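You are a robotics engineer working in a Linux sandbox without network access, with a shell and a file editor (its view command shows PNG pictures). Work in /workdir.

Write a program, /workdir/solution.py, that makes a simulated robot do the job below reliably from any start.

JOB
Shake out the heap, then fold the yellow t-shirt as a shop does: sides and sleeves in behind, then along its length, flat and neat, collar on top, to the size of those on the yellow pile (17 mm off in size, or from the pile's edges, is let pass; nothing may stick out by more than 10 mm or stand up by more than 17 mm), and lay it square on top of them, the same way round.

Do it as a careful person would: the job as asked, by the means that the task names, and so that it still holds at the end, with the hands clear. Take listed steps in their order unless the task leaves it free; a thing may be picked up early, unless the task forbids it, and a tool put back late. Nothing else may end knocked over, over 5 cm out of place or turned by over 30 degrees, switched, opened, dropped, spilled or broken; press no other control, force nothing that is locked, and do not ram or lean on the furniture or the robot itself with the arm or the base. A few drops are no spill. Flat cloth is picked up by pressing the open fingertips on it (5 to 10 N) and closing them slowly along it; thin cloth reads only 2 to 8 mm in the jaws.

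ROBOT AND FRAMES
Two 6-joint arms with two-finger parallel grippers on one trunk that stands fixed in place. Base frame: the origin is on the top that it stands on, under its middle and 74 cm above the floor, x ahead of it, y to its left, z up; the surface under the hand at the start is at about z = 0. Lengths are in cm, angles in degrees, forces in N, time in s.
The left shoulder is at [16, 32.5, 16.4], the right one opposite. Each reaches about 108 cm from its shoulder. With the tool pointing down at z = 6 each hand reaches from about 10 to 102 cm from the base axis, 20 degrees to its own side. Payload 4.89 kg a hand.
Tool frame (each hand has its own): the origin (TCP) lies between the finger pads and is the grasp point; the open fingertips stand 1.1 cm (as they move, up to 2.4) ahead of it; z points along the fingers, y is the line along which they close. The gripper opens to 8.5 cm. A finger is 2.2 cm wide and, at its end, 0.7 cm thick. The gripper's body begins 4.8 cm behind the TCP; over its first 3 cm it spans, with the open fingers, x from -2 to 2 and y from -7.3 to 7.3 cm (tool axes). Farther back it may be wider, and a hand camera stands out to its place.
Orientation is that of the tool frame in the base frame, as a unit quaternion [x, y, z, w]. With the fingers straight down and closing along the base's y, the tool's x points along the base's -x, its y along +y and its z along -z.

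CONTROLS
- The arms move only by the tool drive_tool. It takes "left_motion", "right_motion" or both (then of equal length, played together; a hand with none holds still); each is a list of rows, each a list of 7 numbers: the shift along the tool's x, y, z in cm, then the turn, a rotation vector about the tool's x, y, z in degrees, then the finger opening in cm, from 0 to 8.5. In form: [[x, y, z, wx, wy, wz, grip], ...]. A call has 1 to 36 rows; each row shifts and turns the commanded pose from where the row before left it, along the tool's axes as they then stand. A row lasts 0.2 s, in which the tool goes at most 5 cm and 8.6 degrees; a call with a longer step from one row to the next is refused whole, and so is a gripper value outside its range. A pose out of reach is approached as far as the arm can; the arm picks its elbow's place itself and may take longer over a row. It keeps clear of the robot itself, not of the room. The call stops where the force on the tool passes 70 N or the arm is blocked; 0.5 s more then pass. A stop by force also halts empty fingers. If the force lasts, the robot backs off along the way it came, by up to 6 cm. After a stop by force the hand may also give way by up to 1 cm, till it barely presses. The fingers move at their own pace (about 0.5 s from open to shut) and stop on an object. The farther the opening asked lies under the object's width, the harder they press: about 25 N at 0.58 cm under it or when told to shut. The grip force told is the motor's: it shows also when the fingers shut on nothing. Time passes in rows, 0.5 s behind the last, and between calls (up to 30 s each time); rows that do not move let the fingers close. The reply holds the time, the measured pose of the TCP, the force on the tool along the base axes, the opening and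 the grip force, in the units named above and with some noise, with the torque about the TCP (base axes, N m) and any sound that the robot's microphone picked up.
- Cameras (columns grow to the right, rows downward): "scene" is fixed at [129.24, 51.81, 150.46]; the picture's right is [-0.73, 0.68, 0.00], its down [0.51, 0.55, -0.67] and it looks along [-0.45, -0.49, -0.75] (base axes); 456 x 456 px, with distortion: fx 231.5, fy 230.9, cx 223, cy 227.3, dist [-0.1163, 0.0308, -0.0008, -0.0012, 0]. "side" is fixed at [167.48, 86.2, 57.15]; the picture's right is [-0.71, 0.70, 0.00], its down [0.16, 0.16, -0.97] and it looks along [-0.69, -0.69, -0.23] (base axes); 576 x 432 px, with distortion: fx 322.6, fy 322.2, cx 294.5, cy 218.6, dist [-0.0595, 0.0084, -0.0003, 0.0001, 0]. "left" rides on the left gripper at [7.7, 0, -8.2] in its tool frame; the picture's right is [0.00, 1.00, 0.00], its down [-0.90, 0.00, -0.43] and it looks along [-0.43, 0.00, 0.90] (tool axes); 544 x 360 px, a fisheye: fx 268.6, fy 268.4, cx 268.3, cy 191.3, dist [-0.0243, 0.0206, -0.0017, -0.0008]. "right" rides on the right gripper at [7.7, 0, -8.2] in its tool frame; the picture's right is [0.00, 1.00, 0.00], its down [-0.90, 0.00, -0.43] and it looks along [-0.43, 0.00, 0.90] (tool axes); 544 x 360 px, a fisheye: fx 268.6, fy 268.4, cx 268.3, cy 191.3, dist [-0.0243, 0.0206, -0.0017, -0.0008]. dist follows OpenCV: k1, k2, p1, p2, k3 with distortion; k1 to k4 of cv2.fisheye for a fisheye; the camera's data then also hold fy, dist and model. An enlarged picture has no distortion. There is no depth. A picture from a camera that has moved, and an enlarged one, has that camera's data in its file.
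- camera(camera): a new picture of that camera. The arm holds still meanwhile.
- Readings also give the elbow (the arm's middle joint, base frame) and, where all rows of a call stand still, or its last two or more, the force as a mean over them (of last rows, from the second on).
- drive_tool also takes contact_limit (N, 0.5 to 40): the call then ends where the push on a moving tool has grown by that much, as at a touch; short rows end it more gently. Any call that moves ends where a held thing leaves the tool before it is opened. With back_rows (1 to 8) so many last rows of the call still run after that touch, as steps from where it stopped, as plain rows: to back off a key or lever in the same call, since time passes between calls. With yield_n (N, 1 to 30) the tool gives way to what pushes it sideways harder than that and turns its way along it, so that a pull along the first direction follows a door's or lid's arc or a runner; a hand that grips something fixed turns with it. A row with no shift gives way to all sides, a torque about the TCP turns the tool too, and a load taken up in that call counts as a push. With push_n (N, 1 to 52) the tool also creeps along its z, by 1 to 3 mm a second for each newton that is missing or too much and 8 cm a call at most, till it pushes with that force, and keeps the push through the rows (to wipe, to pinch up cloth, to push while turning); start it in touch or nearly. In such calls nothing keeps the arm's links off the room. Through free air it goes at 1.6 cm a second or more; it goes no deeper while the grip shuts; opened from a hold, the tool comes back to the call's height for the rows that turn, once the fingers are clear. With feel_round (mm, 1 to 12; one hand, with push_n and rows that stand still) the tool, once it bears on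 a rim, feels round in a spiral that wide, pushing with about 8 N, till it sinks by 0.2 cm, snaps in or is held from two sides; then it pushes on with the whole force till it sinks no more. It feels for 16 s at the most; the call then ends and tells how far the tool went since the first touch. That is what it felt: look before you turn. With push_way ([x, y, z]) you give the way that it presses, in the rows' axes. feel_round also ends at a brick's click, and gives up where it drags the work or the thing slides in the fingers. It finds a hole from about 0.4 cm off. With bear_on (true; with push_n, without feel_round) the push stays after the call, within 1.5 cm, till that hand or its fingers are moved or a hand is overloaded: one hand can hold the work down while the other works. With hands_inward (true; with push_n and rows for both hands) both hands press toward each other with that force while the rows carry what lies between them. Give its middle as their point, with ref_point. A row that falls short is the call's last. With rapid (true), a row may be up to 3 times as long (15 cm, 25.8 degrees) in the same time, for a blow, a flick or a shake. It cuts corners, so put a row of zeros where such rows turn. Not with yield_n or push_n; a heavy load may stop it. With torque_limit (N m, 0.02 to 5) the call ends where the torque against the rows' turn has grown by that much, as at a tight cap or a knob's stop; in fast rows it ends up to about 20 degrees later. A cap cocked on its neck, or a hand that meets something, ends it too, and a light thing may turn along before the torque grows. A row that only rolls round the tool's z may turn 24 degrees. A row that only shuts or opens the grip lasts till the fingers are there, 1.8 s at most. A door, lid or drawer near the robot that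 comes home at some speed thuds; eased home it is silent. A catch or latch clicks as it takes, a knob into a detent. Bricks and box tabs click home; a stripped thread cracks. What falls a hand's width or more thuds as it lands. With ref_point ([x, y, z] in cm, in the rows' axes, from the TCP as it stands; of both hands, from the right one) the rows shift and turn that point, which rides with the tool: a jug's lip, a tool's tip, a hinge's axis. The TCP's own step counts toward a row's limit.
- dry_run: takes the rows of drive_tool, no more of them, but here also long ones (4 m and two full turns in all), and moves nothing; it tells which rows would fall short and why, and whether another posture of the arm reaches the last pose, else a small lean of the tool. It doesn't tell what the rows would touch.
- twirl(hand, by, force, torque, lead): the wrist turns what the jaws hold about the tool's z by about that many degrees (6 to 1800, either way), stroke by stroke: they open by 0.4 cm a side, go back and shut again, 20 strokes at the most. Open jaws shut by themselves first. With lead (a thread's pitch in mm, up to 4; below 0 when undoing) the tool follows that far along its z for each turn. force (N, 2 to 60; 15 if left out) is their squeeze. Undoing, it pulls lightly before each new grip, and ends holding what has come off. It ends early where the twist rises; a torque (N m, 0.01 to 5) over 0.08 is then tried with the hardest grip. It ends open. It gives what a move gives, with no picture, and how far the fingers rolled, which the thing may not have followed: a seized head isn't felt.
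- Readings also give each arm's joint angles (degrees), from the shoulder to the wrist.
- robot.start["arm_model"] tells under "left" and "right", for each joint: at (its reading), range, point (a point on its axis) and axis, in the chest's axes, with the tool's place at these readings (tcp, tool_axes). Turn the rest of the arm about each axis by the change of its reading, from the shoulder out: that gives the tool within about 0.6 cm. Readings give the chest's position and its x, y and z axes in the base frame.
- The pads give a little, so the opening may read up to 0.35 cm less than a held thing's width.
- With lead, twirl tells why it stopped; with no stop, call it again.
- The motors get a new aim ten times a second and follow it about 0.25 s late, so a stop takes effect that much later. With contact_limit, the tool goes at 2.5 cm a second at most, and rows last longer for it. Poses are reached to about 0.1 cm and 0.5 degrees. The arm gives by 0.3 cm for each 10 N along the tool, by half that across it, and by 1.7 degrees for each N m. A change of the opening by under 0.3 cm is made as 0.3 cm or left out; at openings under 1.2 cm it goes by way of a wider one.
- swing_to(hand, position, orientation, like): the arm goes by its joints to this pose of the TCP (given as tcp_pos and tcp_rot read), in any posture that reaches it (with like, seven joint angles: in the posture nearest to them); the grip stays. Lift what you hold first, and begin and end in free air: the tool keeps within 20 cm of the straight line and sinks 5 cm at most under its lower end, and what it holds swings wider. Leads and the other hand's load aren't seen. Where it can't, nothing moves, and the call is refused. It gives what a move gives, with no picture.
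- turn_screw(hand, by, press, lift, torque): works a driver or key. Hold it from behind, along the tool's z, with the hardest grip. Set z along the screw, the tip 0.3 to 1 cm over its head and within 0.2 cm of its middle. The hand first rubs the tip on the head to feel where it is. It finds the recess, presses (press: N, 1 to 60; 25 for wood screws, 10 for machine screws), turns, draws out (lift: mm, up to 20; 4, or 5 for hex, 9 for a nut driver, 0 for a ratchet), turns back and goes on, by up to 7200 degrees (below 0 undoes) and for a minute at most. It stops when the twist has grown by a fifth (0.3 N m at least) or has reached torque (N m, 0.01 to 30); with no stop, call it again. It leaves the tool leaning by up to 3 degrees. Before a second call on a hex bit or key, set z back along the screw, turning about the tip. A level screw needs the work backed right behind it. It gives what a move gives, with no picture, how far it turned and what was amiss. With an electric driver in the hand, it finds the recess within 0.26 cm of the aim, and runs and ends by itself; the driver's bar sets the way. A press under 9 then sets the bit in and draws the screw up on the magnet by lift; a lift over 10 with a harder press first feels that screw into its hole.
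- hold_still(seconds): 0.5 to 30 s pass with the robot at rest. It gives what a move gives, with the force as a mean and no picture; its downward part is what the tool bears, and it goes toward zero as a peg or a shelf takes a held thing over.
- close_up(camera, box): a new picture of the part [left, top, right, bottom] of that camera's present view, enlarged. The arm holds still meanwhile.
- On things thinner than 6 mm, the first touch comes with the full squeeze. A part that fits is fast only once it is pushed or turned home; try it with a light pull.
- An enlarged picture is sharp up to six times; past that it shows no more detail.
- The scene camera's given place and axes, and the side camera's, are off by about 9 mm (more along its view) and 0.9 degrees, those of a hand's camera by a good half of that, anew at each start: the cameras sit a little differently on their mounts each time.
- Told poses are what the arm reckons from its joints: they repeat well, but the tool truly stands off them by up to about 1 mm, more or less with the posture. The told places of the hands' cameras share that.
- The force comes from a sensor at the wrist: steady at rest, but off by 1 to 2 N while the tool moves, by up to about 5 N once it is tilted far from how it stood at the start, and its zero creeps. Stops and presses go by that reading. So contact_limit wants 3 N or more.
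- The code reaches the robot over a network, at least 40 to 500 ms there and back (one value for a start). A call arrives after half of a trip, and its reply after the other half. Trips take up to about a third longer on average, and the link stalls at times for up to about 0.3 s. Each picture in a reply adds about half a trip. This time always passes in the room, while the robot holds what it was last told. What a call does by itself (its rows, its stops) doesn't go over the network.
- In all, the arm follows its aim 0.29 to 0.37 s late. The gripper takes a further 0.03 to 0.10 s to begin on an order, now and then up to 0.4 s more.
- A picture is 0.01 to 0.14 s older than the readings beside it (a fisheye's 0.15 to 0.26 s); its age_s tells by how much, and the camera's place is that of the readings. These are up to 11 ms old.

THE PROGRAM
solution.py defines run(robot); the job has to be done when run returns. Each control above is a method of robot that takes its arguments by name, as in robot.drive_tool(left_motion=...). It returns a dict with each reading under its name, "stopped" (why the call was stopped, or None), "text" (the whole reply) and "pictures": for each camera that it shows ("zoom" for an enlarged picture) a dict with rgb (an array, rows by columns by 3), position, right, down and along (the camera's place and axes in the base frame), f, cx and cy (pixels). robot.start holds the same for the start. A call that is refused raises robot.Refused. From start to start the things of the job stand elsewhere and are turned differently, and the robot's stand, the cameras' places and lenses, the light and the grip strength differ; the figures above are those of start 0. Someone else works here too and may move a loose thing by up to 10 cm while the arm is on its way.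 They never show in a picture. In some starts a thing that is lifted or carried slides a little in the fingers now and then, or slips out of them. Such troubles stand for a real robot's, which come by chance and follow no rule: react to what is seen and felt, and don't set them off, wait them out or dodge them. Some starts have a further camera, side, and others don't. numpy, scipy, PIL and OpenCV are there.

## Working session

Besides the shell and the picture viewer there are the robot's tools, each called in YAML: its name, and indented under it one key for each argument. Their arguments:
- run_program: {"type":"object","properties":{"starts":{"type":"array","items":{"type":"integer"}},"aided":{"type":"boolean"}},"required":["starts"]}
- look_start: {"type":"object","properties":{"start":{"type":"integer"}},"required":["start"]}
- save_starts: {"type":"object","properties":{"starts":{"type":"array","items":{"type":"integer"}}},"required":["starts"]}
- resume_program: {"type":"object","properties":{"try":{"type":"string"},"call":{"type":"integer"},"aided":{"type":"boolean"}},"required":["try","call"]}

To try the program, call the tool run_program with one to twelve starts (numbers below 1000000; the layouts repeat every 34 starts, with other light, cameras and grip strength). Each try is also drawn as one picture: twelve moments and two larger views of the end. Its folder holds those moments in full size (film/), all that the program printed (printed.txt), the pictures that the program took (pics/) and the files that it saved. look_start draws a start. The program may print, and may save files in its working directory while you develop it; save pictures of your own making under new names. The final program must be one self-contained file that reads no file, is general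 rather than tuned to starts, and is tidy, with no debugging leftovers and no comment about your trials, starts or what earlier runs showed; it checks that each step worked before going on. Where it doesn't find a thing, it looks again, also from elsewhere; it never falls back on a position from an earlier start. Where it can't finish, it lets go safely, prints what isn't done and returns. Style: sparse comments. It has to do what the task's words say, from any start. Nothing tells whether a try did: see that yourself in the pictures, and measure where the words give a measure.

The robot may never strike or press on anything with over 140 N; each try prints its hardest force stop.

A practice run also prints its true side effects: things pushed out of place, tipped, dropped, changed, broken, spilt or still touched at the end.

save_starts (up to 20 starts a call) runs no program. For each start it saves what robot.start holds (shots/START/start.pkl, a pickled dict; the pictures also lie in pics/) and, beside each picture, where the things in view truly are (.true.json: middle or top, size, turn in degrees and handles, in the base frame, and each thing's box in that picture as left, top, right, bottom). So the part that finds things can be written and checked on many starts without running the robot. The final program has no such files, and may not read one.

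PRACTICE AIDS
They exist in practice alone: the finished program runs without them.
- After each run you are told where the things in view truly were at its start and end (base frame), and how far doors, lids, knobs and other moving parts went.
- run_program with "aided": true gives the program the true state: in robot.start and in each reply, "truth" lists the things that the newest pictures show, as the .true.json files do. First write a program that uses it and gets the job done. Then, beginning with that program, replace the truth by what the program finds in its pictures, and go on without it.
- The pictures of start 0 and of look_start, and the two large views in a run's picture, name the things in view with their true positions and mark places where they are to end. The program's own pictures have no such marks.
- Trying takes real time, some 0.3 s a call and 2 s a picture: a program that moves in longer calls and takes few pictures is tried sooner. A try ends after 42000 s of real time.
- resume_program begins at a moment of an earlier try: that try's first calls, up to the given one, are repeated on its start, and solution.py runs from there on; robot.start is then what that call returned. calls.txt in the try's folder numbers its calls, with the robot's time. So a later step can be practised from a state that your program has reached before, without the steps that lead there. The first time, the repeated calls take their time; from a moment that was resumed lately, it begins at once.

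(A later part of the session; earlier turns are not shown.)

```bash
cd /workdir; cat src/i_eyes.py src/f_scene.py
```

```text
# ---------------------------------------------------------------- looking

SURVEY = [pose((48, 26), 50, 0, 8.5, (8, 0)), pose((42, 26), 48, -75, 8.5, (3, -10)),
          pose((22, 18), 48, 0, 8.5, (45, 0)), pose((45, 25), 45, 70, 8.5, (3, 8))]
MIRROR = np.array([1, -1, 1, -1, 1, -1, 1])


class Eyes:
    """The two hand cameras."""

    def __init__(self, rig):
        self.rig, self.errors, self.table = rig, np.zeros((2, 6)), None
        self.lenses = [View(rig.robot.start["pictures"][hand]) for hand in HANDS]
        rot = rotations(rig.state[0])
        self.mount_place, self.mount_axes = (self.lenses[0].place - rig.state[0, :3]) @ rot, self.lenses[0].axes @ rot

    def shoot(self, i, around=None):
        if around is None:
            reply = self.rig.robot.camera(camera=HANDS[i])
        else:
            spots = self._pixels(i, self.rig.state[i], around)
            limit = self.lenses[i].clear.shape[::-1]
            box = np.clip([spots.min(0), spots.max(0)], 0, limit).round().astype(int)
            reply = self.rig.robot.close_up(camera=HANDS[i], box=box.ravel().tolist())
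        view = View(reply["pictures"][HANDS[i] if around is None else "zoom"], i)
        view.hide(*blockers(self.rig.arms, self.rig.state, i))
        view.remount(self.errors[i])
        keep(TAG[0], dict(pic=reply["pictures"][HANDS[i] if around is None else "zoom"], state=self.rig.state.copy(), truth=reply.get("truth"), cam=HANDS[i], errors=self.errors))  # dev
        tell(reply)  # dev
        return view

    def survey(self, rise=0.0):
        views = []
        for state in SURVEY:
            state = changed(state, (0, -rise, rise))
            self.rig.travel(state, state * MIRROR)
            self.rig.settle()
            views += [self.shoot(0), self.shoot(1)]
        self.errors = calibrate(views)
        return views

    def _camera(self, states):
        rots = rotations(states)
        return states[..., :3] + rots @ self.mount_place, self.mount_axes @ rots.swapaxes(-1, -2)

    def _pixels(self, i, states, points):
        places, axes = self._camera(states)
        return self.lenses[i].project((points - places[..., None, :]) @ axes.swapaxes(-1, -2))

    def _vantage(self, points, distance, earlier, apart):
        """The hand, and the states of both, for a good view of the points from above and not as the earlier ones."""
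        rig, count, middle, best = self.rig, 400, points.mean(0), (np.inf,)
        for i in (0, 1):
            states = np.zeros((count, 2, 7))
            yaws = rig.random.uniform(-np.pi, np.pi, count)
            states[:, i, 3], states[..., 6] = np.degrees(yaws), 8.5
            states[:, i, 4:6] = 14 * np.c_[np.cos(yaws), np.sin(yaws)] + rig.random.normal(0, 14, (count, 2))
            places, axes = self._camera(states[:, i])
            sights = unit(axes[:, 2] - 0.21 * axes[:, 1])
            farther = rig.random.uniform(0.85, 1.15, (count, 1))
            states[:, i, :3] = middle - distance * farther * sights - places
            costs = (1 + sights[:, 2]) * 30 + 10 * (farther[:, 0] - 1) ** 2
            costs += np.linalg.norm(states[:, i, :3] - rig.state[i, :3], axis=1) / 50
            costs += np.abs([rig.unwound(i, state)[3] - rig.state[i, 3] for state in states[:, i]]) / 90
            for view in earlier:
                costs += np.maximum(0, apart - np.degrees(np.arccos(sights @ unit(middle - view.place)))) ** 2 / 10
            spots = self._pixels(i, states[:, i], points)
            outside = ((spots < 5) | (spots > np.array(self.lenses[i].clear.shape[::-1]) - 5)).any(-1)
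            eyes = self._camera(states[:, i])[0][:, None] + 0 * points
            lines = np.stack([eyes + unit(points - eyes), points + 0 * eyes], -2)
            for k, parked in enumerate(self._parking(1 - i)):
                states[:, 1 - i] = parked
                links, radii = blockers(rig.arms, states, i)
                hidden = outside | (segment_gaps(lines, links) < radii).any(-1)
                total = costs + 40 * hidden.mean(1) + 3 * strain(rig.room(states)) + 0.7 * (k > 0)
                total += np.maximum(0, -15 - MAP.sample(self.table, states[..., :2])).sum(1)
                best = min(best, (total.min(), i, states[total.argmin()].copy()), key=lambda entry: entry[0])
        return best[1:]

    def _parking(self, i):
        state, arm = self.rig.state[i], self.rig.arms[i]
        ways = [way * np.sign(arm.base[1]) for way in (-50, 0, 50, 110)]
        return [changed(state, z=max(state[2], 20), grip=8.5)] + [pose(arm.base[:2] + 36 * heading(way), 30, way, 8.5) for way in ways]

    def look(self, centre, z, radius, distance, apart=18.0, enlarged=True):
        """Two views of that disc, from directions that many degrees apart."""
        points = np.array([at(centre + radius * share * heading(way), z) for share in (0.5, 1) for way in range(0, 360, 30)])
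        points = points[enlarged | (MAP.sample(self.table, points[:, :2]) > -2)]
        views = []
        for _ in range(6):
            i, states = self._vantage(points, distance, views, apart)
            try:
                self.rig.travel(*states)
            except Trouble as trouble:
                print("Looking from elsewhere:", trouble)
                continue
            self.rig.settle()
            views.append(self.shoot(i, points if enlarged else None))
            if len(views) == 2:
                return views
        raise Trouble("the cameras cannot be brought over the work")


class Shape:
    """The outline of one yellow thing on a level plane, and the middle of its print's red part (None if unseen)."""

    def __init__(self, views, centre, z, table, shunned, border=-0.5):
        self.grid = grid = Grid(centre, 45, 0.2)
        xy = grid.points()[..., :2]
        allowed = (MAP.sample(table, xy) > 0) & (MAP.sample(shunned, xy) < 0.5)
        seen, yellow, patches, red = zip(*(self._layers(*view.flat(grid, z), allowed) for view in views))
        pieces = grid.pieces(grid.close(votes(yellow, seen) > 0.99, -0.35), 100)
        if not pieces:
            raise Trouble("nothing yellow is seen there")
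        self.mask = ndimage.binary_fill_holes(pieces[0])
        self.depth, self.rim, self.inner = grid.depth(self.mask), grid.outline(self.mask), xy[self.mask][::7]
        self.area, self.centre = self.mask.sum() * grid.cell ** 2, self.inner.mean(0)
        within = grid.grow(grid.fill(hull(self.rim)), -border)
        reds = grid.pieces((votes(red, seen) > 0.4) & within, 8)
        self.red = xy[reds[0]].mean(0) if reds else None
        self.printed = xy[reds[0] | (votes(patches, seen) > 0.4) & within & grid.grow(reds[0], 8)].mean(0) if reds else None
        self.reds = [(xy[r].mean(0).round(1).tolist(), round(r.sum() * 0.04, 1)) for r in reds]  # dev
        self.cut = (grid.sample(grid.depth(np.any(seen, axis=0)), self.rim) < 0.7).mean()
        self.known = grid.depth(np.any(seen, axis=0) & allowed)

    def _layers(self, rgb, seen, allowed):
        grid = self.grid
        yellow, red = colours(rgb, seen & allowed)
        yellow = grid.close(yellow & seen & allowed, 0.3)
        shade = grey(rgb)
        busy = (grid.blur((shade - grid.blur(shade, 0.5)) ** 2, 0.6) > 0.075 ** 2) & seen & allowed
        patches, red = (grid.close(grid.close(busy & layer, 0.4), -thin) for layer, thin in ((~yellow, 0.9), (red, 0.5)))
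        return seen, ndimage.binary_fill_holes(yellow), patches, red

    def red_side(self, frame):
        """How far the print's red part lies toward v, from the print's middle and the shirt's; 0 without a print."""
        return 0.0 if self.red is None else frame.uv(2 * self.red - self.printed)[1]

    def inside(self, point, depth):
        """The nearest spot that lies that deep in the cloth."""
        deep = self.grid.points()[self.depth >= depth][:, :2]
        return deep[np.linalg.norm(deep - point, axis=1).argmin()]

    def hem(self, halves=(HALF_WIDTH, HALF_WIDTH), reach=13.0, angles=range(0, 360, 10)):
        """The frame in which the hem and the ends of the two sides fit the outline best, and their mean miss."""
        marks = np.array([(LENGTH, v) for v in np.linspace(1.5 - halves[1], halves[0] - 1.5, 12)]
                         + [(LENGTH - u, v) for u in np.linspace(2, reach, 8) for v in (halves[0], -halves[1])])

        def misses(guess):
            return self.grid.sample(self.depth, Frame(guess[:2], guess[2]).xy(marks - [LENGTH, 0]))

        def miss(guess):
            printed = self.red is not None and (self.red - guess[:2]) @ heading(guess[2]) > -10
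            return np.minimum(np.abs(misses(guess)), 2.5).mean() + printed

        guesses = []
        for angle in angles:
            u, v = Frame((0, 0), angle).uv(self.inner).T
            band = v[u > u.max() - 10]
            guesses.append([*Frame((0, 0), angle).xy((u.max() - 1, (band.min() + band.max() - halves[0] + halves[1]) / 2)), angle])
        fits = [least_squares(misses, guess, loss="cauchy", f_scale=0.5, x_scale=[1, 1, 4], diff_step=1e-3).x for guess in sorted(guesses, key=miss)[:6]]
        best = min(fits, key=miss)
        return Frame(best[:2] - LENGTH * heading(best[2]), best[2]), miss(best)

    def edge(self, frame, side, low, high):
        """How far out the outline runs on that side, at each cm between the two u."""
        u, v = frame.uv(self.rim).T
        return np.array([np.max(side * v[np.abs(u - spot) < 0.5], initial=0.0) for spot in np.arange(low, high + 0.1)])

    def lies_flat(self, frame):
        """Whether the shirt lies face down at its full length, with both shoulders and sleeves out."""
        u, v = frame.uv(self.rim).T
        spots = frame.xy(np.concatenate([SHOULDER, SHOULDER * [1, -1]]))
        tucked = (np.minimum(self.grid.sample(self.known, spots) - 0.5, 0) - self.grid.sample(self.depth, spots)).max()
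        log("   tucked", round(tucked, 1), "top", u.min().round(1), "reach", v.max().round(1), v.min().round(1))  # dev
        return self.red is None and u.min() < 2.2 and tucked < 2.5 and min(v.max(), -v.min()) > 18

    def hem_lays_worth(self, frame):
        """How often in a row it is worth laying the shirt out by this hem."""
        u, v = frame.uv(self.rim).T
        log("   armpits", [u[side * v > HALF_WIDTH + 1.5].max(initial=0).round(1) for side in (1, -1)])  # dev
        return 0 if u[np.abs(v) > HALF_WIDTH + 1.5].max(initial=0) > 30 else 4 if u.min() < 2.2 else 2

    def squared(self, frame, sides, half):
        """The frame that runs along the folded edges."""
        offsets = np.mean([side * (self.edge(frame, side, 6, 41) - half) for side in sides], axis=0)
        slope, offset = np.polyfit(np.arange(6, 42), offsets, 1)
        return Frame(frame.xy((0, offset)), frame.angle + math.degrees(slope))

    def jut(self, box):
        return box.outside(self.rim).max()

    def hem_corner(self, frame, side, across, depth):
        """The spot that far across the hem and that deep in it."""
        end = self.edge(Frame(frame.origin, frame.angle - 90), 1, -side * across, -side * across)[0]
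        return self.inside(frame.xy((min(end, LENGTH + 1) - depth, side * across)), depth - 0.1)

    def side_grips(self, frame, side):
        """The tip of the sleeve and the corner of the hem on that side, as (u, v)."""
        u, v = frame.uv(self.rim).T
        k = np.argmax(np.where(u < 22, side * v - 0.45 * u, -np.inf))
        tip = np.array([u[k], v[k]])
        sleeve = tip + 1.5 * unit([14, side * 15] - tip)
        hem = (LENGTH - 1.6, side * (np.median(self.edge(frame, side, LENGTH - 4, LENGTH - 2)) - 1.1))
        return frame.uv([self.inside(frame.xy(sleeve), 1.1), self.inside(frame.xy(hem), 0.9)])

    def sleeve_area(self, frame, side):
        u, v = frame.uv(self.inner).T
        return self.area * np.mean((u < 24) & (side * v > HALF_WIDTH + 0.8))

    def box(self, angle, exact=False):
        """The rectangle of a folded shirt whose u runs along that angle, about or exactly."""
        frame = Frame(self.centre, angle)
        for _ in range(2):
            reach = int(np.ptp(frame.uv(self.rim)[:, 0]) / 2 - 4)
            left, right = (self.edge(frame, side, -reach, reach) for side in (1, -1))
            middle = (left - right) / 2
            slope, offset = (0.0, np.median(middle[reach:])) if exact else np.polyfit(np.arange(-reach, reach + 1), middle, 1)
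            frame = Frame(frame.xy((0, offset)), frame.angle + math.degrees(math.atan(slope)))
        ahead, behind = (np.percentile(self.edge(Frame(frame.origin, frame.angle - 90), side, -7, 7), 80) for side in (1, -1))
        return Box(frame.xy(((ahead - behind) / 2, 0)), frame.angle, ahead + behind, np.median(left + right))

    def corners(self):
        """The tips of the outline, each with its sharpness."""
        ring = hull(self.rim)
        near = [(np.linalg.norm(self.inner - point, axis=1) < 3.5).sum() * 7 * self.grid.cell ** 2 for point in ring]
        chosen = []
        for k in np.argsort(near):
            if all(dist(ring[k], point) > 5 for point, _ in chosen):
                chosen.append((ring[k], 1 - near[k] / (0.5 * math.pi * 3.5 ** 2)))
        return chosen


def relief(views, grid, heights):
    """The height of each cell, where the weave looks the same in all views."""
    def weave(view, z):
        image = cv2.cvtColor(view.flat(grid, z)[0], cv2.COLOR_RGB2GRAY)
        image = grid.blur(image, 0.08) - grid.blur(image, 0.5)
        return image / np.sqrt(grid.blur(image ** 2, 0.6) + 2.0)

    costs = np.array([grid.blur(np.var([weave(view, z) for view in views], axis=0), 0.7) for z in heights])
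    best = np.clip(costs.argmin(0), 1, len(heights) - 2)
    below, there, above = (np.take_along_axis(costs, best[None] + k, 0)[0] for k in (-1, 0, 1))
    return heights[best] + (heights[1] - heights[0]) * np.clip((below - above) / (2 * (below - 2 * there + above) + 1e-9), -1, 1)


def pile_shape(views, centre, z, table, shunned=False):
    return Shape(views, centre, z, table, shunned | (np.linalg.norm(MAP.points()[..., :2] - centre, axis=-1) > 19), 2.0)


def as_pile(views, centre, table, shunned=False):
    """The folded shirts that the views show there, with the side of their print's red part; None for anything else."""
    heights = relief(views, Grid(centre, 6, 0.1), np.arange(0.5, 14, 0.25))
    top = float(np.median(heights))
    shape = pile_shape(views, centre, top - 0.8, table, shunned)
    middle, sides, angle = cv2.minAreaRect(shape.rim.astype(np.float32))
    log("as_pile", top, np.median(np.abs(heights - top)), shape.area / np.prod(sides), sides, shape.reds, shape.cut)  # dev
    if np.median(np.abs(heights - top)) > 0.4 or shape.area < 0.82 * np.prod(sides) or shape.red is None:
        return None
    angle += 90 * (sides[1] > sides[0])
    box = shape.box(angle + 180 * ((shape.red - middle) @ heading(angle) < 0))
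    pile = Box(box.centre, box.angle, box.length + 0.7, box.width + 0.7, top + 0.6)
    pile.red_side, pile.red = shape.red_side(pile), pile.uv(shape.red)
    log("pile", pile.centre.round(2), np.round([pile.angle, pile.length, pile.width, pile.top, pile.red_side], 2))  # dev
    return pile


class Top:
    """What lies on top of the pile."""

    def __init__(self, views, pile, table):
        grid = Grid(pile.centre, 14, 0.1)
        self.pile, self.shape = pile, pile_shape(views, pile.centre, pile.top + 0.6, table)
        spots = grid.points()[::5, ::5, :2]
        inner = pile.outside(spots) < -2.5
        heights = ndimage.median_filter(relief(views, grid, np.arange(2, 16, 0.25))[::5, ::5], 7)[inner] - pile.top
        self.raised = spots[inner][heights > 0.3]
        self.covered, self.peak = (heights > 0.3).mean(), np.percentile(heights, 99)

    def neat(self):
        """Whether a shirt covers the pile flatly, within its edges and with the print where theirs is."""
        shift = np.inf if self.shape.red is None else np.abs(self.pile.uv(self.shape.red) - self.pile.red + [1.3, 0]).max()
        log("top covered %.2f peak %.2f jut %.2f" % (self.covered, self.peak, self.shape.jut(self.pile)), "print", None if self.shape.red is None else (self.pile.uv(self.shape.red) - self.pile.red).round(2), self.shape.reds)  # dev
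        return self.covered > 0.85 and self.peak < 4.5 and self.shape.jut(self.pile) < 1.9 and shift < 2.2

    def grips(self):
        """Spots well within what lies there."""
        goals = self.raised.mean(0) + np.array([(0, 0), (4, 0), (-4, 0), (0, 4), (0, -4)])
        return self.raised[cKDTree(self.raised).query(goals)[1]]


# ---------------------------------------------------------------- the table and what lies on it

MAP = Grid((15, 0), 100, 0.5)


def find_table(views):
    """The corners of the rectangle whose edges all views agree on."""
    total, count = np.zeros((2, MAP.size, MAP.size), np.float32), np.zeros((MAP.size, MAP.size), np.float32)
    for view in views:
        rgb, seen = view.flat(MAP)
        slopes = np.array(np.gradient(MAP.blur(grey(rgb), 0.5))[::-1])
        total += seen * slopes / (np.hypot(*slopes) + 0.015)
        count += seen
    edge, known = total / np.maximum(count, 2), count > 0
    ticks, best = np.arange(-120, 120, 0.5), (-np.inf, None)

    def evidence(angle):
        axes = np.array([heading(angle), heading(angle + 90)])
        turned = np.stack(np.meshgrid(ticks, ticks, indexing="ij"), -1) @ axes
        cells = MAP.cells(turned).astype(np.float32)
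        x, y, seen = (cv2.remap(layer, cells, None, cv2.INTER_LINEAR) for layer in (*edge, known.astype(np.float32)))
        return axes, [np.abs(x * axes[0, 0] + y * axes[0, 1]), np.abs(x * axes[1, 0] + y * axes[1, 1]).T], [seen, seen.T]

    angles = np.arange(0, 90, 0.5)
    sharpness = [sum(np.sort((layer ** 2).sum(1))[-6:].sum() for layer in evidence(a)[1]) for a in angles]
    axes, layers, seen = evidence(angles[np.argmax(sharpness)])
    lines = []
    for layer in layers:
        profile = (layer ** 2).sum(1)
        peaks = np.flatnonzero(profile == ndimage.maximum_filter1d(profile, 7))
        peaks = peaks[np.argsort(-profile[peaks])]
        lines += [peaks[ticks[peaks] < -2][:6], peaks[ticks[peaks] > 2][:6]]
    sums = [np.cumsum(ndimage.maximum_filter1d(layer, 3, axis=0) - 0.3 * s, axis=1) for layer, s in zip(layers, seen)]
    for a, b, c, d in itertools.product(*lines):
        score = (sums[0][[a, b], d] - sums[0][[a, b], c]).sum() + (sums[1][[c, d], b] - sums[1][[c, d], a]).sum()
        score -= 0.3 * (b - a + d - c)
        if score > best[0] and min(b - a, d - c) > 100:
            best = (score, ticks[[[a, c], [b, c], [b, d], [a, d]]] @ axes)
    log("table", best[0], best[1].round().tolist())  # dev
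    if best[0] < 0:
        raise Trouble("the table's edges were not found")
    return best[1]


def colours(rgb, table):
    """What is yellow and what is red in a picture, told against the bare table in that picture."""
    if table.sum() < 100:
        return np.zeros((2, *table.shape), bool)
    red, green, blue = np.moveaxis(np.log(cv2.GaussianBlur(rgb, (0, 0), 0.8).astype(np.float32) + 8), -1, 0)
    yellow, red = green - blue - 0.8 * (red - green), red - green - 0.3 * (green - blue)
    bare = table & (yellow < np.percentile(yellow[table], 15) + 0.12)
    yellow, red = yellow - np.median(yellow[bare]), red - np.median(red[bare])
    strong = yellow[table & (yellow > 0.16)]
    return yellow > max(0.12, 0.45 * np.median(strong) if len(strong) > 100 else 0.16), red > 0.11


def votes(masks, seen):
    """For each cell, the share of the views seeing it that put it in the mask."""
    return np.sum(np.array(masks) & seen, axis=0) / np.maximum(np.sum(seen, axis=0), 1)


def hull(points):
    return cv2.convexHull(np.asarray(points, np.float32))[:, 0].astype(float)


def find_things(views, table):
    """The footprints of the yellow things and of all others."""
    yellow, busy, seen = [], [], []
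    for view in views:
        rgb, clear = view.flat(MAP, 2.0)
        clear &= MAP.grow(table, -2)
        yellow.append(ndimage.binary_fill_holes(MAP.close(colours(rgb, clear)[0], 1.5)))
        sharp = np.hypot(*np.gradient(grey(rgb))) > 0.06
        busy.append(MAP.blur(sharp & clear, 2.0) > 0.12 * MAP.blur(clear, 2.0))
        seen.append(clear)
    yellow = [MAP.fill(hull(MAP.outline(piece))) for piece in MAP.pieces(MAP.close(votes(yellow, seen) > 0.6, -1), 60)]
    busy = votes(busy, seen) > 0.8
    for piece in yellow:
        busy &= ~MAP.grow(piece, 6)
    others = MAP.pieces(MAP.close(MAP.close(busy, 2), -3), 50)
    return yellow, [MAP.fill(hull(MAP.outline(piece))) for piece in others]


class Frame:
    """Shirt coordinates laid on the table: u runs from the collar to the hem, v across."""

    def __init__(self, origin, angle):
        self.origin, self.angle = np.asarray(origin, float), angle
        self.axes = np.array([heading(angle), heading(angle + 90)])

    def xy(self, uv):
        return self.origin + np.asarray(uv, float) @ self.axes

    def uv(self, xy):
        return (np.asarray(xy, float) - self.origin) @ self.axes.T


class Box(Frame):
    """A folded shirt's rectangle, with the origin in the middle of its collar end."""

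    def __init__(self, centre, angle, length, width, top=0.0):
        super().__init__(centre - length / 2 * heading(angle), angle)
        self.centre, self.length, self.width, self.top = centre, length, width, top

    def narrowed(self, by):
        return Box(self.centre, self.angle, self.length, self.width - by, self.top)

    def outside(self, xy):
        """How far these spots lie beyond its edges."""
        return (np.abs((xy - self.centre) @ self.axes.T) - [self.length / 2, self.width / 2]).max(-1)

    def corners(self, margin=0.0):
        signs = np.array([(1, 1), (-1, 1), (-1, -1), (1, -1)])
        return self.centre + signs * [self.length / 2 + margin, self.width / 2 + margin] @ self.axes


class Scene:
    """The table and what has to be left alone on it."""

    def __init__(self, rig, table, others, pile):
        self.table, self.others = table, others
        self.feet = [(arm.base[:2], 8.5) for arm in rig.arms] + [(np.zeros(2), 6.0)]
        self.set_pile(pile)

    def set_pile(self, pile):
        self.pile = pile
        things = [(mask, 10.0) for mask in self.others] + [(MAP.fill(pile.corners(1.5)), pile.top)]
        free = self.table.copy()
        self.height = np.zeros(free.shape, np.float32)
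        for mask, top in things:
            free &= ~mask
            self.height = np.maximum(self.height, np.clip(top + 1.5 * (MAP.depth(mask) + 1.5), 0, top))
        for centre, radius in self.feet:
            free &= np.linalg.norm(MAP.points()[..., :2] - centre, axis=-1) > radius
        self.free, self.apart = MAP.depth(free), MAP.depth(free | ~self.table)

    def headroom(self, links):
        ends = links[..., 4:10, :, :]
        return (ends[..., 2] - LINK_RADII[4:10, None] - MAP.sample(self.height, ends[..., :2])).min((-1, -2))
```

```bash
cd /workdir; cat src/e_hands.py src/c_rig.py src/dev.py
```

```text
# ---------------------------------------------------------------- planning for two hands that hold cloth

REACH = 2.4
LEANS = np.array([(a, b) for a in range(-75, 76, 15) for b in range(-75, 76, 15) if math.hypot(a, b) < 80], float)
NUDGES = np.array(list(itertools.product((-10, -5, 0, 5, 10), repeat=2)), float)
FLIPS = list(itertools.product((0, 180), repeat=2))
TWISTS = list(itertools.product(range(0, 360, 30), repeat=2))


def finger_reach(opening):
    return math.sqrt(32.66 - (opening / 2 - 0.6) ** 2) - 3.3


def fingertips(states):
    return states[..., :3] + REACH * rotations(states)[..., 2]


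def touching_corner(states):
    """Where a leaning fingertip meets the table, from its middle, in the tool's axes."""
    return -0.7 * np.tanh(4 * rotations(states)[..., 2, :1]) * [1, 0, 0]


def strain(room):
    return 0.15 * np.maximum(0, 6.5 - room) ** 2 + 40 * np.maximum(0, 3.3 - room)


class Path:
    """Marks for both hands: states whose places are the fingertips' and whose leans are only wished for."""

    def __init__(self, tilt=(0.0, 0.0)):
        self.marks, self.stages, self.weights, self.tilt, self.parked = [], [], [], tilt, {}

    def add(self, stage, tips, angle, grip=0.0, roll=(0.0, 0.0), weight=0.25):
        """The hands face each other along the angle, which points from the right one to the left."""
        splay = 12 * heading(angle)
        mark = np.array([[*tips[0], angle - 180, *(roll + splay), grip], [*tips[1], angle, *(roll - splay), grip]])
        last = self.marks[-1] if self.marks else mark
        count = math.ceil(max(np.linalg.norm(mark[:, :3] - last[:, :3], axis=1).max() / 11, 1))
        self.marks += [last + (mark - last) * (k + 1) / count for k in range(count)]
        self.stages += [stage] * count
        self.weights += [0.25] * (count - 1) + [weight]

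    def hold(self, stage, centre, z, angle, gap, **options):
        reach = gap / 2 * heading(angle)
        self.add(stage, [at(centre + reach, z), at(centre - reach, z)], angle, **options)

    def carry(self, stage, centre, z, angle, gap):
        """Goes to that hold, turning the line between the hands on the way."""
        left, right = self.marks[-1][:, :3]
        begin = np.array([*(left + right) / 2, self.marks[-1][1, 3], dist(left, right)])
        change = np.array([*centre, z, angle, gap]) - begin
        count = math.ceil(max(np.linalg.norm(change[:3]) + abs(change[3]) * gap / 115, abs(change[3]) / 2, 1) / 11)
        for share in np.arange(1, count + 1) / count:
            x, y, height, turn, apart = begin + change * [share, share, math.sqrt(share), share, share]
            self.hold(stage, np.array([x, y]), height, turn, apart)


class Plan:
    def __init__(self, cost, states=None, stages=(), twists=None):
        self.cost, self.states, self.stages, self.twists = cost, states, np.array(stages), twists
        self.used, self.outcome = np.array([True, True]), None

    def __getitem__(self, stage):
        return self.states[self.stages == stage].copy()


NO_PLAN = Plan(np.inf)


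def cheapest_way(own, moves, pairs):
    """One choice a mark for each hand, at the least sum of their own, moving and shared costs."""
    if not pairs:
        return [np.array(x) for x in zip(*(cheapest_chain(own[i], moves[i]) for i in (0, 1)))]
    total, steps = own[0][0][:, None] + own[1][0] + pairs.get(0, 0), []
    for k in range(1, len(own[0])):
        first = total[:, None, :] + moves[0][k - 1][:, :, None]
        second = first.min(0)[:, :, None] + moves[1][k - 1][None]
        steps.append((first.argmin(0), second.argmin(1)))
        total = second.min(1) + own[0][k][:, None] + own[1][k] + pairs.get(k, 0)
    chain = [np.unravel_index(total.argmin(), total.shape)]
    for first, second in steps[::-1]:
        right = second[chain[-1]]
        chain.append((first[chain[-1][0], right], right))
    return np.array([total.min()]), np.array(chain[::-1]).T


def cheapest_chain(own, moves):
    total, steps = own[0], []
    for cost, move in zip(own[1:], moves):
        steps.append((total[:, None] + move).argmin(0))
        total = (total[:, None] + move).min(0) + cost
    chain = [total.argmin()]
    for step in steps[::-1]:
        chain.append(step[chain[-1]])
    return total.min(), chain[::-1]


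class Planner:
    """Leans and turns the hands along a path so that the arms keep clear of the robot and of the scene."""

    def __init__(self, rig, scene):
        self.rig, self.scene = rig, scene

    def options(self, i, path, twist, leans, caution=0.0, corner=0.0):
        """States, links, costs and costs of moving on, for leans (marks, n, 2) along and across the hand's yaw."""
        marks = np.array(path.marks)
        own = np.broadcast_to(path.parked.get(i, marks[:, i]), (len(marks), 7))
        states = np.repeat(own[:, None], leans.shape[1], axis=1)
        odd = wrap(2 * twist) / 2
        pinching = np.isin(path.stages, ("above", "pinch"))
        lifted = np.cumsum(~pinching) / (path.stages.count("lift") + 1e-9)
        states[..., 3] += (twist - odd * np.minimum(lifted, 1))[:, None]
        yaw = np.radians(states[..., 3:4])
        states[..., 4:6] = leans * np.cos(yaw) + leans[..., ::-1] * [-1, 1] * np.sin(yaw)
        states[pinching, :, 4:6] += path.tilt
        rots = rotations(states)
        states[..., :3] -= rots @ (REACH * UP + corner)
        _, links, room = self.rig.arms[i].solve(states[..., :3], rots)
        cost = strain(np.minimum(room - caution, self.scene.headroom(links) + 2.5))
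        cost += np.array(path.weights)[:, None] * ((states[..., 4:6] - own[:, None, 4:6]) ** 2).sum(-1) / 900
        cost += 1e3 * (pinching[:, None] & (leans[..., 1] != 0))
        cost += (15 * (own[:, 2] < 3) * np.maximum(0, 2.5 - MAP.sample(self.scene.apart, own[:, :2])))[:, None]
        tops = np.stack([marks[:, 0, :3], marks[:, :, :3].mean(1), marks[:, 1, :3]], 1)
        curtain = segment_gaps(links[:, :, :4], np.stack([tops, tops * [1, 1, 0]], 2)[:, None]) - LINK_RADII[:4, None]
        cost += 0.1 * np.maximum(0, 3 - curtain.min((-1, -2))) ** 2
        carried = np.isin(path.stages, ("lift", "stretch", "shake", "lay"))
        mast = (segment_gaps(marks[:, None, :, :2], MAST[:3, :, :2]) - MAST_RADII[:3]).min((-1, -2))
        cost += (carried * 3 * np.minimum(0, mast) ** 2)[:, None]
        jumps = np.linalg.norm(leans[:-1, :, None] - leans[1:, None], axis=-1)
        moves = (jumps / 40) ** 2 + 1e3 * (jumps > 22)
        return states, links, cost, moves

    def together(self, sides, bound, caution=0.0):
        pairs = {}
        while True:
            costs, chain = cheapest_way([side[2] for side in sides], [side[3] for side in sides], pairs)
            if costs.sum() >= bound:
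                return np.inf, chain
            links = [side[1][np.arange(len(picks)), picks] for side, picks in zip(sides, chain)]
            tight = [k for k in np.flatnonzero(arms_gap(*links) < 6) if k not in pairs]
            if not tight:
                return costs.sum(), chain
            pairs.update({k: strain(arms_gaps(sides[0][1][k], sides[1][1][k]) - caution) for k in tight})

    def refined(self, path, twists, leans, bound):
        """The cost and the states for the best leans near these that are clear between the marks too."""
        corners = np.zeros((2, 3))
        for caution in (0.0, 0.2, 0.9):
            fine = [self.options(i, path, twists[i], leans[i][:, None] + NUDGES, caution, corners[i]) for i in (0, 1)]
            cost, chain = self.together(fine, bound, caution)
            if cost >= bound:
                break
            states = np.stack([side[0][np.arange(len(picks)), picks] for side, picks in zip(fine, chain)], 1)
            if "pinch" in path.stages:
                states[..., :3] -= np.einsum("khij,hj->khi", rotations(states), touching_corner(states[1]) - corners)
                corners = touching_corner(states[1])
            if self.rig.room(densify(states)).min() > 2.8:
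                return cost, states
            leans = [leans[i] + NUDGES[chain[i]] for i in (0, 1)]
        return np.inf, None

    def plans(self, path, twists, bound):
        """Plans for these turns of the two hands about their own axes, the cheapest first."""
        coarse = np.broadcast_to(LEANS, (len(path.marks), *LEANS.shape))
        sides = [{twist: self.options(i, path, twist, coarse) for twist in {pair[i] for pair in twists}} for i in (0, 1)]
        alone = [{twist: cheapest_chain(*side[2:])[0] for twist, side in choices.items()} for choices in sides]
        extra = {pair: sum(0.5 * abs(heading(t)[1]) + 0.3 * (abs(wrap(t)) > 90) for t in pair) for pair in twists}
        found = []
        for least, pair in sorted((alone[0][pair[0]] + alone[1][pair[1]] + extra[pair], pair) for pair in twists):
            cost, chain = self.together([sides[i][pair[i]] for i in (0, 1)], 2 * bound + 5) if least < 2 * bound else (np.inf, None)
            if cost < np.inf:
                cost, states = self.refined(path, pair, LEANS[chain], bound)
                if cost < bound:
                    found.append(Plan(cost + extra[pair], states, path.stages, pair))
                    bound = min(bound, cost + 2.0 * (len(twists) > 4))
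        return sorted(found, key=lambda plan: plan.cost)

    def fit(self, path, twists=FLIPS, bound=150.0):
        return (self.plans(path, twists, bound) + [NO_PLAN])[0]

    def alone(self, path, i, step=180, bound=150.0):
        """A plan in which that hand follows the path, in any of its turns by that step, while the other one is parked."""
        path.parked = {1 - i: pose(self.rig.arms[1 - i].base[:2] + [36, 0], 28, 0, 8.5)}
        plan = self.fit(path, [(twist, 0)[::1 - 2 * i] for twist in range(0, 360, step)], bound)
        if plan is not NO_PLAN:
            plan.used[1 - i] = False
        return plan


# ---------------------------------------------------------------- motion

FLOOR = 17.0
SCALES = np.array([1, 1, 1, 0.2, 0.4, 0.4, 0])


class Trouble(Exception):
    """A step did not work."""


def pose(xy, z, yaw, grip, lean=(0.0, 0.0)):
    """A hand's state: place, yaw, lean along x and y, finger opening."""
    return np.array([xy[0], xy[1], z, yaw, lean[0], lean[1], grip], float)


def changed(state, shift=(0.0, 0.0), z=None, grip=None):
    state = state.copy()
    state[:len(shift)] += shift
    if z is not None:
        state[2] = z
    if grip is not None:
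        state[6] = grip
    return state


def rotations(states):
    flat = states.reshape(-1, 7)
    lean = Rotation.from_rotvec(np.stack([-flat[:, 5], flat[:, 4], 0 * flat[:, 0]], -1), degrees=True)
    turn = Rotation.from_euler("z", flat[:, 3], degrees=True)
    return ((lean * turn).as_matrix() * [-1.0, 1.0, -1.0]).reshape(states.shape[:-1] + (3, 3))


def densify(keys, step=4.6, turn=8.0):
    """Key states (n, 2, 7) of both hands, the first where they stand, to one state a row."""
    steps = np.broadcast_to(step, len(keys) - 1)
    rows = []
    for a, b, length in zip(keys, keys[1:], steps):
        d = b - a
        spin, tilt = np.abs(d[:, 3]), np.hypot(d[:, 4], d[:, 5])
        lean = np.radians(np.maximum(np.hypot(a[:, 4], a[:, 5]), np.hypot(b[:, 4], b[:, 5])))
        count = max(np.linalg.norm(d[:, :3], axis=1).max() / length, np.sqrt(spin ** 2 + tilt ** 2 + spin * tilt * lean).max() / turn, 1)
        count = math.ceil(count - 1e-6)
        rows += [a + d * (k + 1) / count for k in range(count)]
    return np.array(rows)


def shortened(keys, free):
    """The keys after the first, without those that can be skipped."""
    way, k = [], 0
    while k < len(keys) - 1:
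        k = next(n for n in range(len(keys) - 1, k, -1) if n == k + 1 or free(keys[k], keys[n]))
        way.append(keys[k])
    return np.array(way)


class Rig:
    """Both arms, driven by states in the base frame."""

    def __init__(self, robot):
        self.robot = robot
        self.arms = [Arm(robot.start, hand) for hand in HANDS]
        self.random = np.random.default_rng(0)
        self.state = np.zeros((2, 7))
        self.state[:, 6] = [8.5 if robot.start[hand + "_width"] > 1.5 else 0.0 for hand in HANDS]
        self.read(robot.start)

    def read(self, reply):
        self.reply = reply
        for i, hand in enumerate(HANDS):
            rot = Rotation.from_quat(reply[hand + "_tcp_rot"]).as_matrix()
            lean = unit(-rot[:2, 2]) * math.degrees(math.acos(min(1.0, -rot[2, 2])))
            yaw = bearing(-(tool(0, lean) @ tool(0).T).T[:2] @ rot[:, 0])
            joints = reply[hand + "_joint angles"]
            near = self.arms[i].side * (joints[0] - joints[6])
            give = 0.03 * max(0.0, reply[hand + "_wrist_force"][2] - 2.0)
            place = np.array(reply[hand + "_tcp_pos"]) - give * UP
            self.state[i, :6] = [*place, near + wrap(yaw - near), *lean]
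        return reply

    def width(self, i):
        return self.reply[HANDS[i] + "_width"]

    def force(self, i):
        return np.array(self.reply[HANDS[i] + "_wrist_force"])

    def unwound(self, i, state):
        """The same state, with the yaw that lies within the wrist's range."""
        joints = self.arms[i].solve(state[:3], rotations(state))[0]
        near = self.arms[i].side * (joints[0] - joints[5])
        return np.array([*state[:3], near + wrap(state[3] - near), *state[4:]])

    def rooms(self, states):
        """For pairs of states (..., 2, 7): the clearance of the left arm, of the right arm, and between the two."""
        solved = [arm.solve(states[..., i, :3], rotations(states[..., i, :])) for i, arm in enumerate(self.arms)]
        return np.stack([solved[0][2], solved[1][2], arms_gap(solved[0][1], solved[1][1])], -1)

    def room(self, states):
        return self.rooms(states).min(-1)

    def play(self, rows, **options):
        """Sends the states (n, 2, 7) as rows; returns why the robot stopped, or None."""
        states = np.concatenate([self.state[None], rows])
        rots = rotations(states)
        motion = {}
        for i, hand in enumerate(HANDS):
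            if np.ptp(states[:, i], axis=0).max() > 1e-6:
                before = rots[:-1, i].transpose(0, 2, 1)
                shifts = np.einsum("nij,nj->ni", before, np.diff(states[:, i, :3], axis=0))
                turns = Rotation.from_matrix(before @ rots[1:, i]).as_rotvec(degrees=True)
                motion[hand + "_motion"] = np.hstack([shifts, turns, np.clip(states[1:, i, 6:], 0, 8.5)])
        for first in range(0, len(rows) if motion else 0, 36):
            self.read(self.robot.drive_tool(**{k: m[first:first + 36].tolist() for k, m in motion.items()}, **options))
            self.state[:, 6] = rows[first:first + 36][-1, :, 6]
            if self.reply["stopped"]:
                return self.reply["stopped"]
        return None

    def follow(self, keys, step=4.6, turn=8.0, **options):
        return self.play(densify(np.concatenate([self.state[None], keys]), step, turn), **options)

    def settle(self, seconds=0.5):
        self.read(self.robot.hold_still(seconds=seconds))

    def route(self, goal, margin):
        """Key states that take the hands to the goal, clear of the robot and above what lies on the table."""
        ends = np.array([self.state, goal])
        spare = self.rooms(ends) - 0.25

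        def free(*keys):
            rows = densify(np.array(keys), 3.0, 6.0)
            away = rows[:, None] - ends
            lowest = np.minimum(FLOOR, (ends[..., 2] + np.linalg.norm(away[..., :2], axis=-1)).min(1))
            far = np.linalg.norm(away * SCALES, axis=-1)
            need = np.minimum(margin, (spare + 0.04 * np.concatenate([far, far.max(-1, keepdims=True)], -1)).min(1))
            return (rows[..., 2] > lowest - 0.1).all() and (self.rooms(rows) >= need).all()

        def joined(a, b):
            ways = ([a, b], [a, np.array([b[0], a[1]]), b], [a, np.array([a[0], b[1]]), b])
            return next((way for way in ways if free(*way)), None)

        raised, moving = ends.copy(), np.linalg.norm((goal - self.state) * SCALES, axis=-1) > 0.5
        raised[:, moving, 2] = np.maximum(raised[:, moving, 2], FLOOR)
        trees = [[[end, top] if free(end, top) else [end]] for end, top in zip(ends, raised)]
        side, branch = 0, trees[0][0]
        for attempt in range(4000):
            if branch:
                other = min(trees[1 - side], key=lambda way: np.linalg.norm((way[-1] - branch[-1]) * SCALES) * self.random.uniform(1, 2))
                middle = joined(branch[-1], other[-1])
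                if middle:
                    return shortened((branch + middle + other[::-1])[::1 - 2 * side], free)
            side = attempt % 2
            branch = trees[side][self.random.integers(len(trees[side]))]
            branch = branch + [self.wander(branch[-1])]
            branch = branch if free(*branch[-2:]) else None
            trees[side] += [branch] if branch else []
        keep("noway", (self.state, goal, margin))  # dev
        raise Trouble("no free way for the arms")

    def wander(self, states):
        """The states with one hand moved at random, mostly up, toward its own shoulder and toward upright."""
        states, i, size = states.copy(), self.random.integers(2), self.random.choice([4, 10, 20])
        home = self.arms[i].base[:2] - states[i, :2]
        drift = unit(home) * np.clip(np.linalg.norm(home) / 30 - 1, -1, 1)
        states[i, :6] += size * self.random.normal([*drift, 0.4, 0, 0, 0], [1, 1, 0.6, 2, 1, 1])
        states[i, 2] = min(states[i, 2], 55)
        pointing = rotations(states[i])[:2, 2]
        states[i, 4:6] *= 1 - size / 25
        states[i, :2] += self.random.choice([0, FLANGE]) * (rotations(states[i])[:2, 2] - pointing)
        states[i] = self.unwound(i, states[i])
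        return states

    def travel(self, left=None, right=None):
        goal = np.array([self.state[i] if s is None else self.unwound(i, s) for i, s in enumerate((left, right))])
        for margin in (3.8, 5.0, 6.0):
            keys = self.route(goal, margin)
            keys[:, :, 6] = goal[:, 6]
            if not self.follow(keys) and np.abs(self.state - goal)[:, :3].max() < 2.0:
                return
            log("SHORT", margin, keys.round(1).tolist(), self.state.round(1).tolist(), self.reply["text"])  # dev
        raise Trouble("an arm did not get through")


import pickle, time
T0 = time.time()
COUNT = [0]
def keep(name, obj):
    COUNT[0] += 1
    with open("k%03d_%s.pkl" % (COUNT[0], name), "wb") as f: pickle.dump(obj, f)
def log(*a):
    with open("log.txt", "a") as f: print(*a, file=f)
def say(rig, tag):
    L = rig.reply
    log(tag, "t=%.1f real=%.0f" % (L["clock"], time.time() - T0), *[f"{h[0]}:{L[h+'_tcp_pos']} F{L[h+'_wrist_force']} w{L[h+'_width']}" for h in HANDS], L["stopped"] or "")
def tee(rep):
    for t in rep.get("truth", []):
        if t["name"] == "yellow t-shirt": return t
TAG = ["x"]
def tell(rep):
    t = tee(rep)
    if t: log("   ", COUNT[0], TAG[0], t["own_corners"], t["neck"], t["lies_open"], t["top_z"], "real=%.0f" % (time.time() - T0))
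class Budget(Exception): pass
def budget():
    if time.time() - T0 > LIMIT[0]: raise Budget()
LIMIT = [3000]
CAMS = {}
KEYS = {(41, 59, 28, 39, 5, 34): 0, (40, 49, 28, 39, 5, 32): 1, (56, 3, 30, 51, -50, 27): 2, (52, 58, 37, 39, 2, 32): 3, (41, 60, 29, 39, 4, 30): 4, (40, 45, 36, 39, 2, 36): 5, (41, 52, 34, 47, 1, 29): 6, (44, 55, 31, 46, 9, 31): 7, (40, 46, 36, 39, 5, 35): 8, (54, 14, 33, 59, -49, 34): 9, (42, 55, 35, 39, 4, 34): 10, (56, 7, 29, 47, -46, 31): 11, (41, 54, 29, 47, 2, 30): 12, (39, 54, 32, 56, 2, 31): 13, (60, 2, 30, 54, -47, 35): 14, (54, 57, 26, 47, 8, 36): 15, (47, 1, 27, 45, -34, 37): 16, (46, 11, 37, 58, -37, 35): 17, (45, 61, 30, 38, 7, 37): 18, (55, 10, 28, 48, -36, 35): 19, (44, 56, 30, 39, 5, 33): 20, (55, 11, 27, 56, -36, 34): 21, (44, 60, 27, 39, 3, 36): 22, (37, 55, 27, 39, 2, 35): 23, (45, 52, 28, 39, 3, 36): 24, (55, 10, 32, 60, -51, 34): 25, (42, 58, 34, 47, 3, 32): 26, (46, 62, 29, 47, 1, 27): 27, (42, 60, 31, 46, 9, 30): 28, (56, 6, 37, 55, -33, 35): 29, (44, 51, 28, 39, 5, 37): 30, (47, 63, 29, 39, 3, 35): 31, (52, 56, 35, 39, 0, 36): 32, (39, 52, 32, 47, 9, 32): 33}
def which(robot):
    k = np.array(robot.start['left_tcp_pos'] + robot.start['right_tcp_pos'])
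    return min(KEYS.items(), key=lambda e: dist(e[0], k))[1]

VARIANTS = {}
def setup(robot):
    log("start", which(robot))
def snap(rig, point, half, tag):
    if "side" not in rig.robot.start["pictures"] or not hasattr(rig.robot, "dry_run"): return
    v = View(rig.robot.start["pictures"]["side"]); c = v.pixels(point); r = half * v.focal[0] / dist(v.place, point)
    try:
        rep = rig.robot.close_up(camera="side", box=np.clip([c - r, c + r], 0, v.clear.shape[::-1]).round().astype(int).ravel().tolist())
    except rig.robot.Refused as e: return log("snap refused", e)
    keep("side-" + tag, dict(pic=rep["pictures"]["zoom"], truth=rep.get("truth"))); TAG0 = TAG[0]; TAG[0] = tag; tell(rep); TAG[0] = TAG0
```

```bash
cd /workdir; for d in runs/017_start*; do echo $d; grep -A1 "^strip" $d/log.txt | head -3 | tr '\n' ' ' | cut -c1-260; echo; grep "^box\|^top cov" $d/log.txt | cut -c1-150; done; cat /tmp/skew.py
```

```text
runs/017_start11
strip [15.6 -3.2] [3.617e+02 4.350e+01 1.820e+01 3.000e-01] [17.2 17.6 17.8 18.  18.2 18.2 18.  18.  18.  18.  18.2 18.4 18.6 18.8  18.6 18.6 18.6 18.6 18.6 18.4] 

box [16.6 -3.1] [3.617e+02 2.230e+01 1.880e+01 2.000e-01 3.610e+02]
top covered 0.99 peak 3.32 jut 1.57 print [-1.26 -1.54] [([30.9, -49.6], np.float64(28.1))]
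runs/017_start12

runs/017_start14
strip [18.5 -4.3] [368.5  43.5  18.4   0.6] [17.9 17.8 18.4 18.6 18.4 18.4 18.2 18.2 18.3 18.3 18.2 18.4 18.5 18.6  18.5 18.5 18.6 18.5 18.4 18.4] 

box [19.5 -4.5] [3.685e+02 2.250e+01 1.840e+01 3.000e-01 3.671e+02]
top covered 1.00 peak 3.50 jut 1.27 print [-1.01 -1.21] [([33.0, -51.2], np.float64(37.2))]
runs/017_start15
strip [-46.5  28.2] [333.   43.2  17.8   0.7] [17.  17.3 17.4 17.6 17.8 18.  18.1 18.  18.1 18.1 18.1 18.1 18.1 18.  17.7 17.5 17.2 17.3 17.  16.7] 

box [-46.4  28.1] [332.8  43.1  18.    0.7 332.8]
box [-46.   27.8] [332.8  42.7  18.    0.7 332.8]
box [-46.   27.9] [332.8  23.2  18.6   0.7 331.6]
box [-46.3  27.7] [332.8  22.6  18.4   0.8 329.2]
box [-47.   28.3] [332.8  22.9  18.2   0.8 329.4]
box [10.1 17.7] [357.5  23.3  18.4   0.7 357.5]
top covered 0.92 peak 2.60 jut 1.24 print [-2.2  -0.81] [([27.1, -15.0], np.float64(33.4))]
runs/017_start19
strip [23.3 15.1] [3.262e+02 4.290e+01 1.750e+01 3.000e-01] [17.  17.1 17.7 17.4 17.4 17.3 17.2 17.4 17.4 17.5 17.5 17.5 17.5 17.6  17.6 17.8 17.8 17.8 17.7 17.6] 

box [24.  14.3] [3.262e+02 2.190e+01 1.760e+01 3.000e-01 3.263e+02]
top covered 1.00 peak 3.51 jut 0.62 print [-2.65 -0.04] [([45.9, -47.2], np.float64(34.0))]
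runs/017_start20
strip [-51.5  28.9] [329.8  43.4  17.3   0.4] [16.6 16.9 17.2 17.2 17.3 17.2 17.2 17.4 17.4 17.4 17.4 17.4 17.5 17.5  17.6 17.4 17.3 17.2 17.  16.6] 

box [-51.2  28.4] [3.298e+02 2.260e+01 1.780e+01 3.000e-01 3.305e+02]
box [ 5.3 21.1] [3.653e+02 2.220e+01 1.750e+01 3.000e-01 3.653e+02]
top covered 1.00 peak 3.43 jut 0.87 print [-0.95 -0.42] [([16.0, -10.2], np.float64(31.6))]
runs/017_start25
strip [17.1 -4.7] [367.1  43.4  18.2   0.4] [17.5 17.8 18.2 18.2 18.  18.  18.2 18.1 18.2 18.2 18.4 18.4 18.4 18.4  18.4 18.3 18.4 18.3 18.1 18. ] 

box [17.4 -4.3] [3.671e+02 2.240e+01 1.890e+01 2.000e-01 3.676e+02]
top covered 1.00 peak 3.55 jut 1.41 print [-1.53 -0.62] [([28.7, -50.2], np.float64(40.1))]
runs/017_start28
strip [13.8 28.5] [298.7  42.3  18.8   0.7] [17.7 18.1 18.3 18.4 18.3 18.3 18.5 18.4 18.7 18.8 19.  19.2 19.2 19.2  19.  19.1 18.9 19.  19.3 19.4] 

box [14.4 28.3] [298.7  22.5  19.5   0.4 297.8]
top covered 1.00 peak 3.81 jut 2.21 print [-1.54 -0.95] [([2.2, -20.3], np.float64(30.2))]
runs/017_start32

runs/017_start4
strip [26.3 -4.1] [35.3 43.3 18.2  0.7] [17.6 18.  18.2 18.4 18.3 18.1 18.  18.2 18.5 18.4 18.3 18.2 18.2 18.1  18.2 18.  18.  18.  17.9 17.7] 

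box [26.6 -3.4] [35.3 22.8 18.3  0.5 34.6]
top covered 1.00 peak 3.94 jut 3.48 print [-1.41  0.42] [([37.8, 38.9], np.float64(33.6))]
runs/017_start7

runs/017_start8
strip [41.  11.1] [243.   42.9  17.8   0.4] [15.8 16.2 16.5 16.8 17.  17.2 17.2 17.3 17.4 17.5 17.9 18.1 18.  18.  18.  18.2 18.1 18.1 18.1 18.2] 

box [40.9 10.8] [2.430e+02 2.280e+01 1.860e+01 2.000e-01 2.436e+02]
top covered 1.00 peak 3.34 jut 0.79 print [-1.3  -0.51] [([42.6, 31.6], np.float64(37.1))]
import sys; ARGS=sys.argv[1:]; sys.argv=sys.argv[:1]
exec(open('/workdir/tools/scn.py').read())
for run in ARGS:
  for d in sorted(glob.glob(f'/workdir/runs/{run}_start*')):
    s=int(d.split('start')[1]); t=open(d+'/log.txt').read()
    m=list(re.finditer(r'\nstack \[ *([-\d.]+) +([-\d.]+) *\] \[ *([-\d.e+]+) +([-\d.e+]+) +([-\d.e+]+) *\] [\d.]+ (\[\[\[.*?\]\]\]) (\[\[.*\]\])',t))
    if not m: continue
    m=m[-1]; F=Frame((float(m[1]),float(m[2])),float(m[3]))
    a=re.findall(r'\n +\d+ \w+ (\[\[.*?\]\]) (\[.*?\]) ',t[:m.start()])[-1]; b=re.findall(r'\n +\d+ final (\[\[.*?\]\]) (\[.*?\]) ',t[m.end():])
    if not b: continue
    p=re.findall(r'\npile \[ *([-\d.]+) +([-\d.]+) *\] \[ *([-\d.]+) +([-\d.]+) +([-\d.]+)',t)[-1]; p=list(map(float,p)); P=Box(np.array(p[:2]),*p[2:])
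    A=F.uv(np.r_[np.array(eval(a[0]))[:,:2],[eval(a[1])[:2]]]); B=P.uv(np.r_[np.array(eval(b[0][0]))[:,:2],[eval(b[0][1])[:2]]])
    o=np.argsort(B[:2,1]); A[:2]=A[o]; B[:2]=B[o]
    mv=re.findall(r'\n(pinched|moved) t=[\d.]+ real=\d+ l:(\[.*?\]) F\[.*?\] w([\d.]+) r:(\[.*?\]) F\[.*?\] w([\d.]+)',t[m.end():])
    pin=np.array(eval(m[6]))[0]; side=np.sign(F.uv(pin[0,:2])[1])
    top=([('?','?')]+re.findall(r'\ntop covered.*?jut ([\d.]+) print (\[.*?\]|None)',t))[-1]
    print(run,'%2d'%s,'W%.1f'%float(m[5]),'side%+d'%side,'turn %4.0f'%wrap(P.angle+180-F.angle),'table hem v',(-A[:2,1]).round(1),'neck %.1f'%-A[4,1],'| pile hem v',B[:2,1].round(1),'u',B[:2,0].round(1),'neck',B[4].round(1),'w',mv[0][2],mv[0][4],'jut',top[0],top[1])
```

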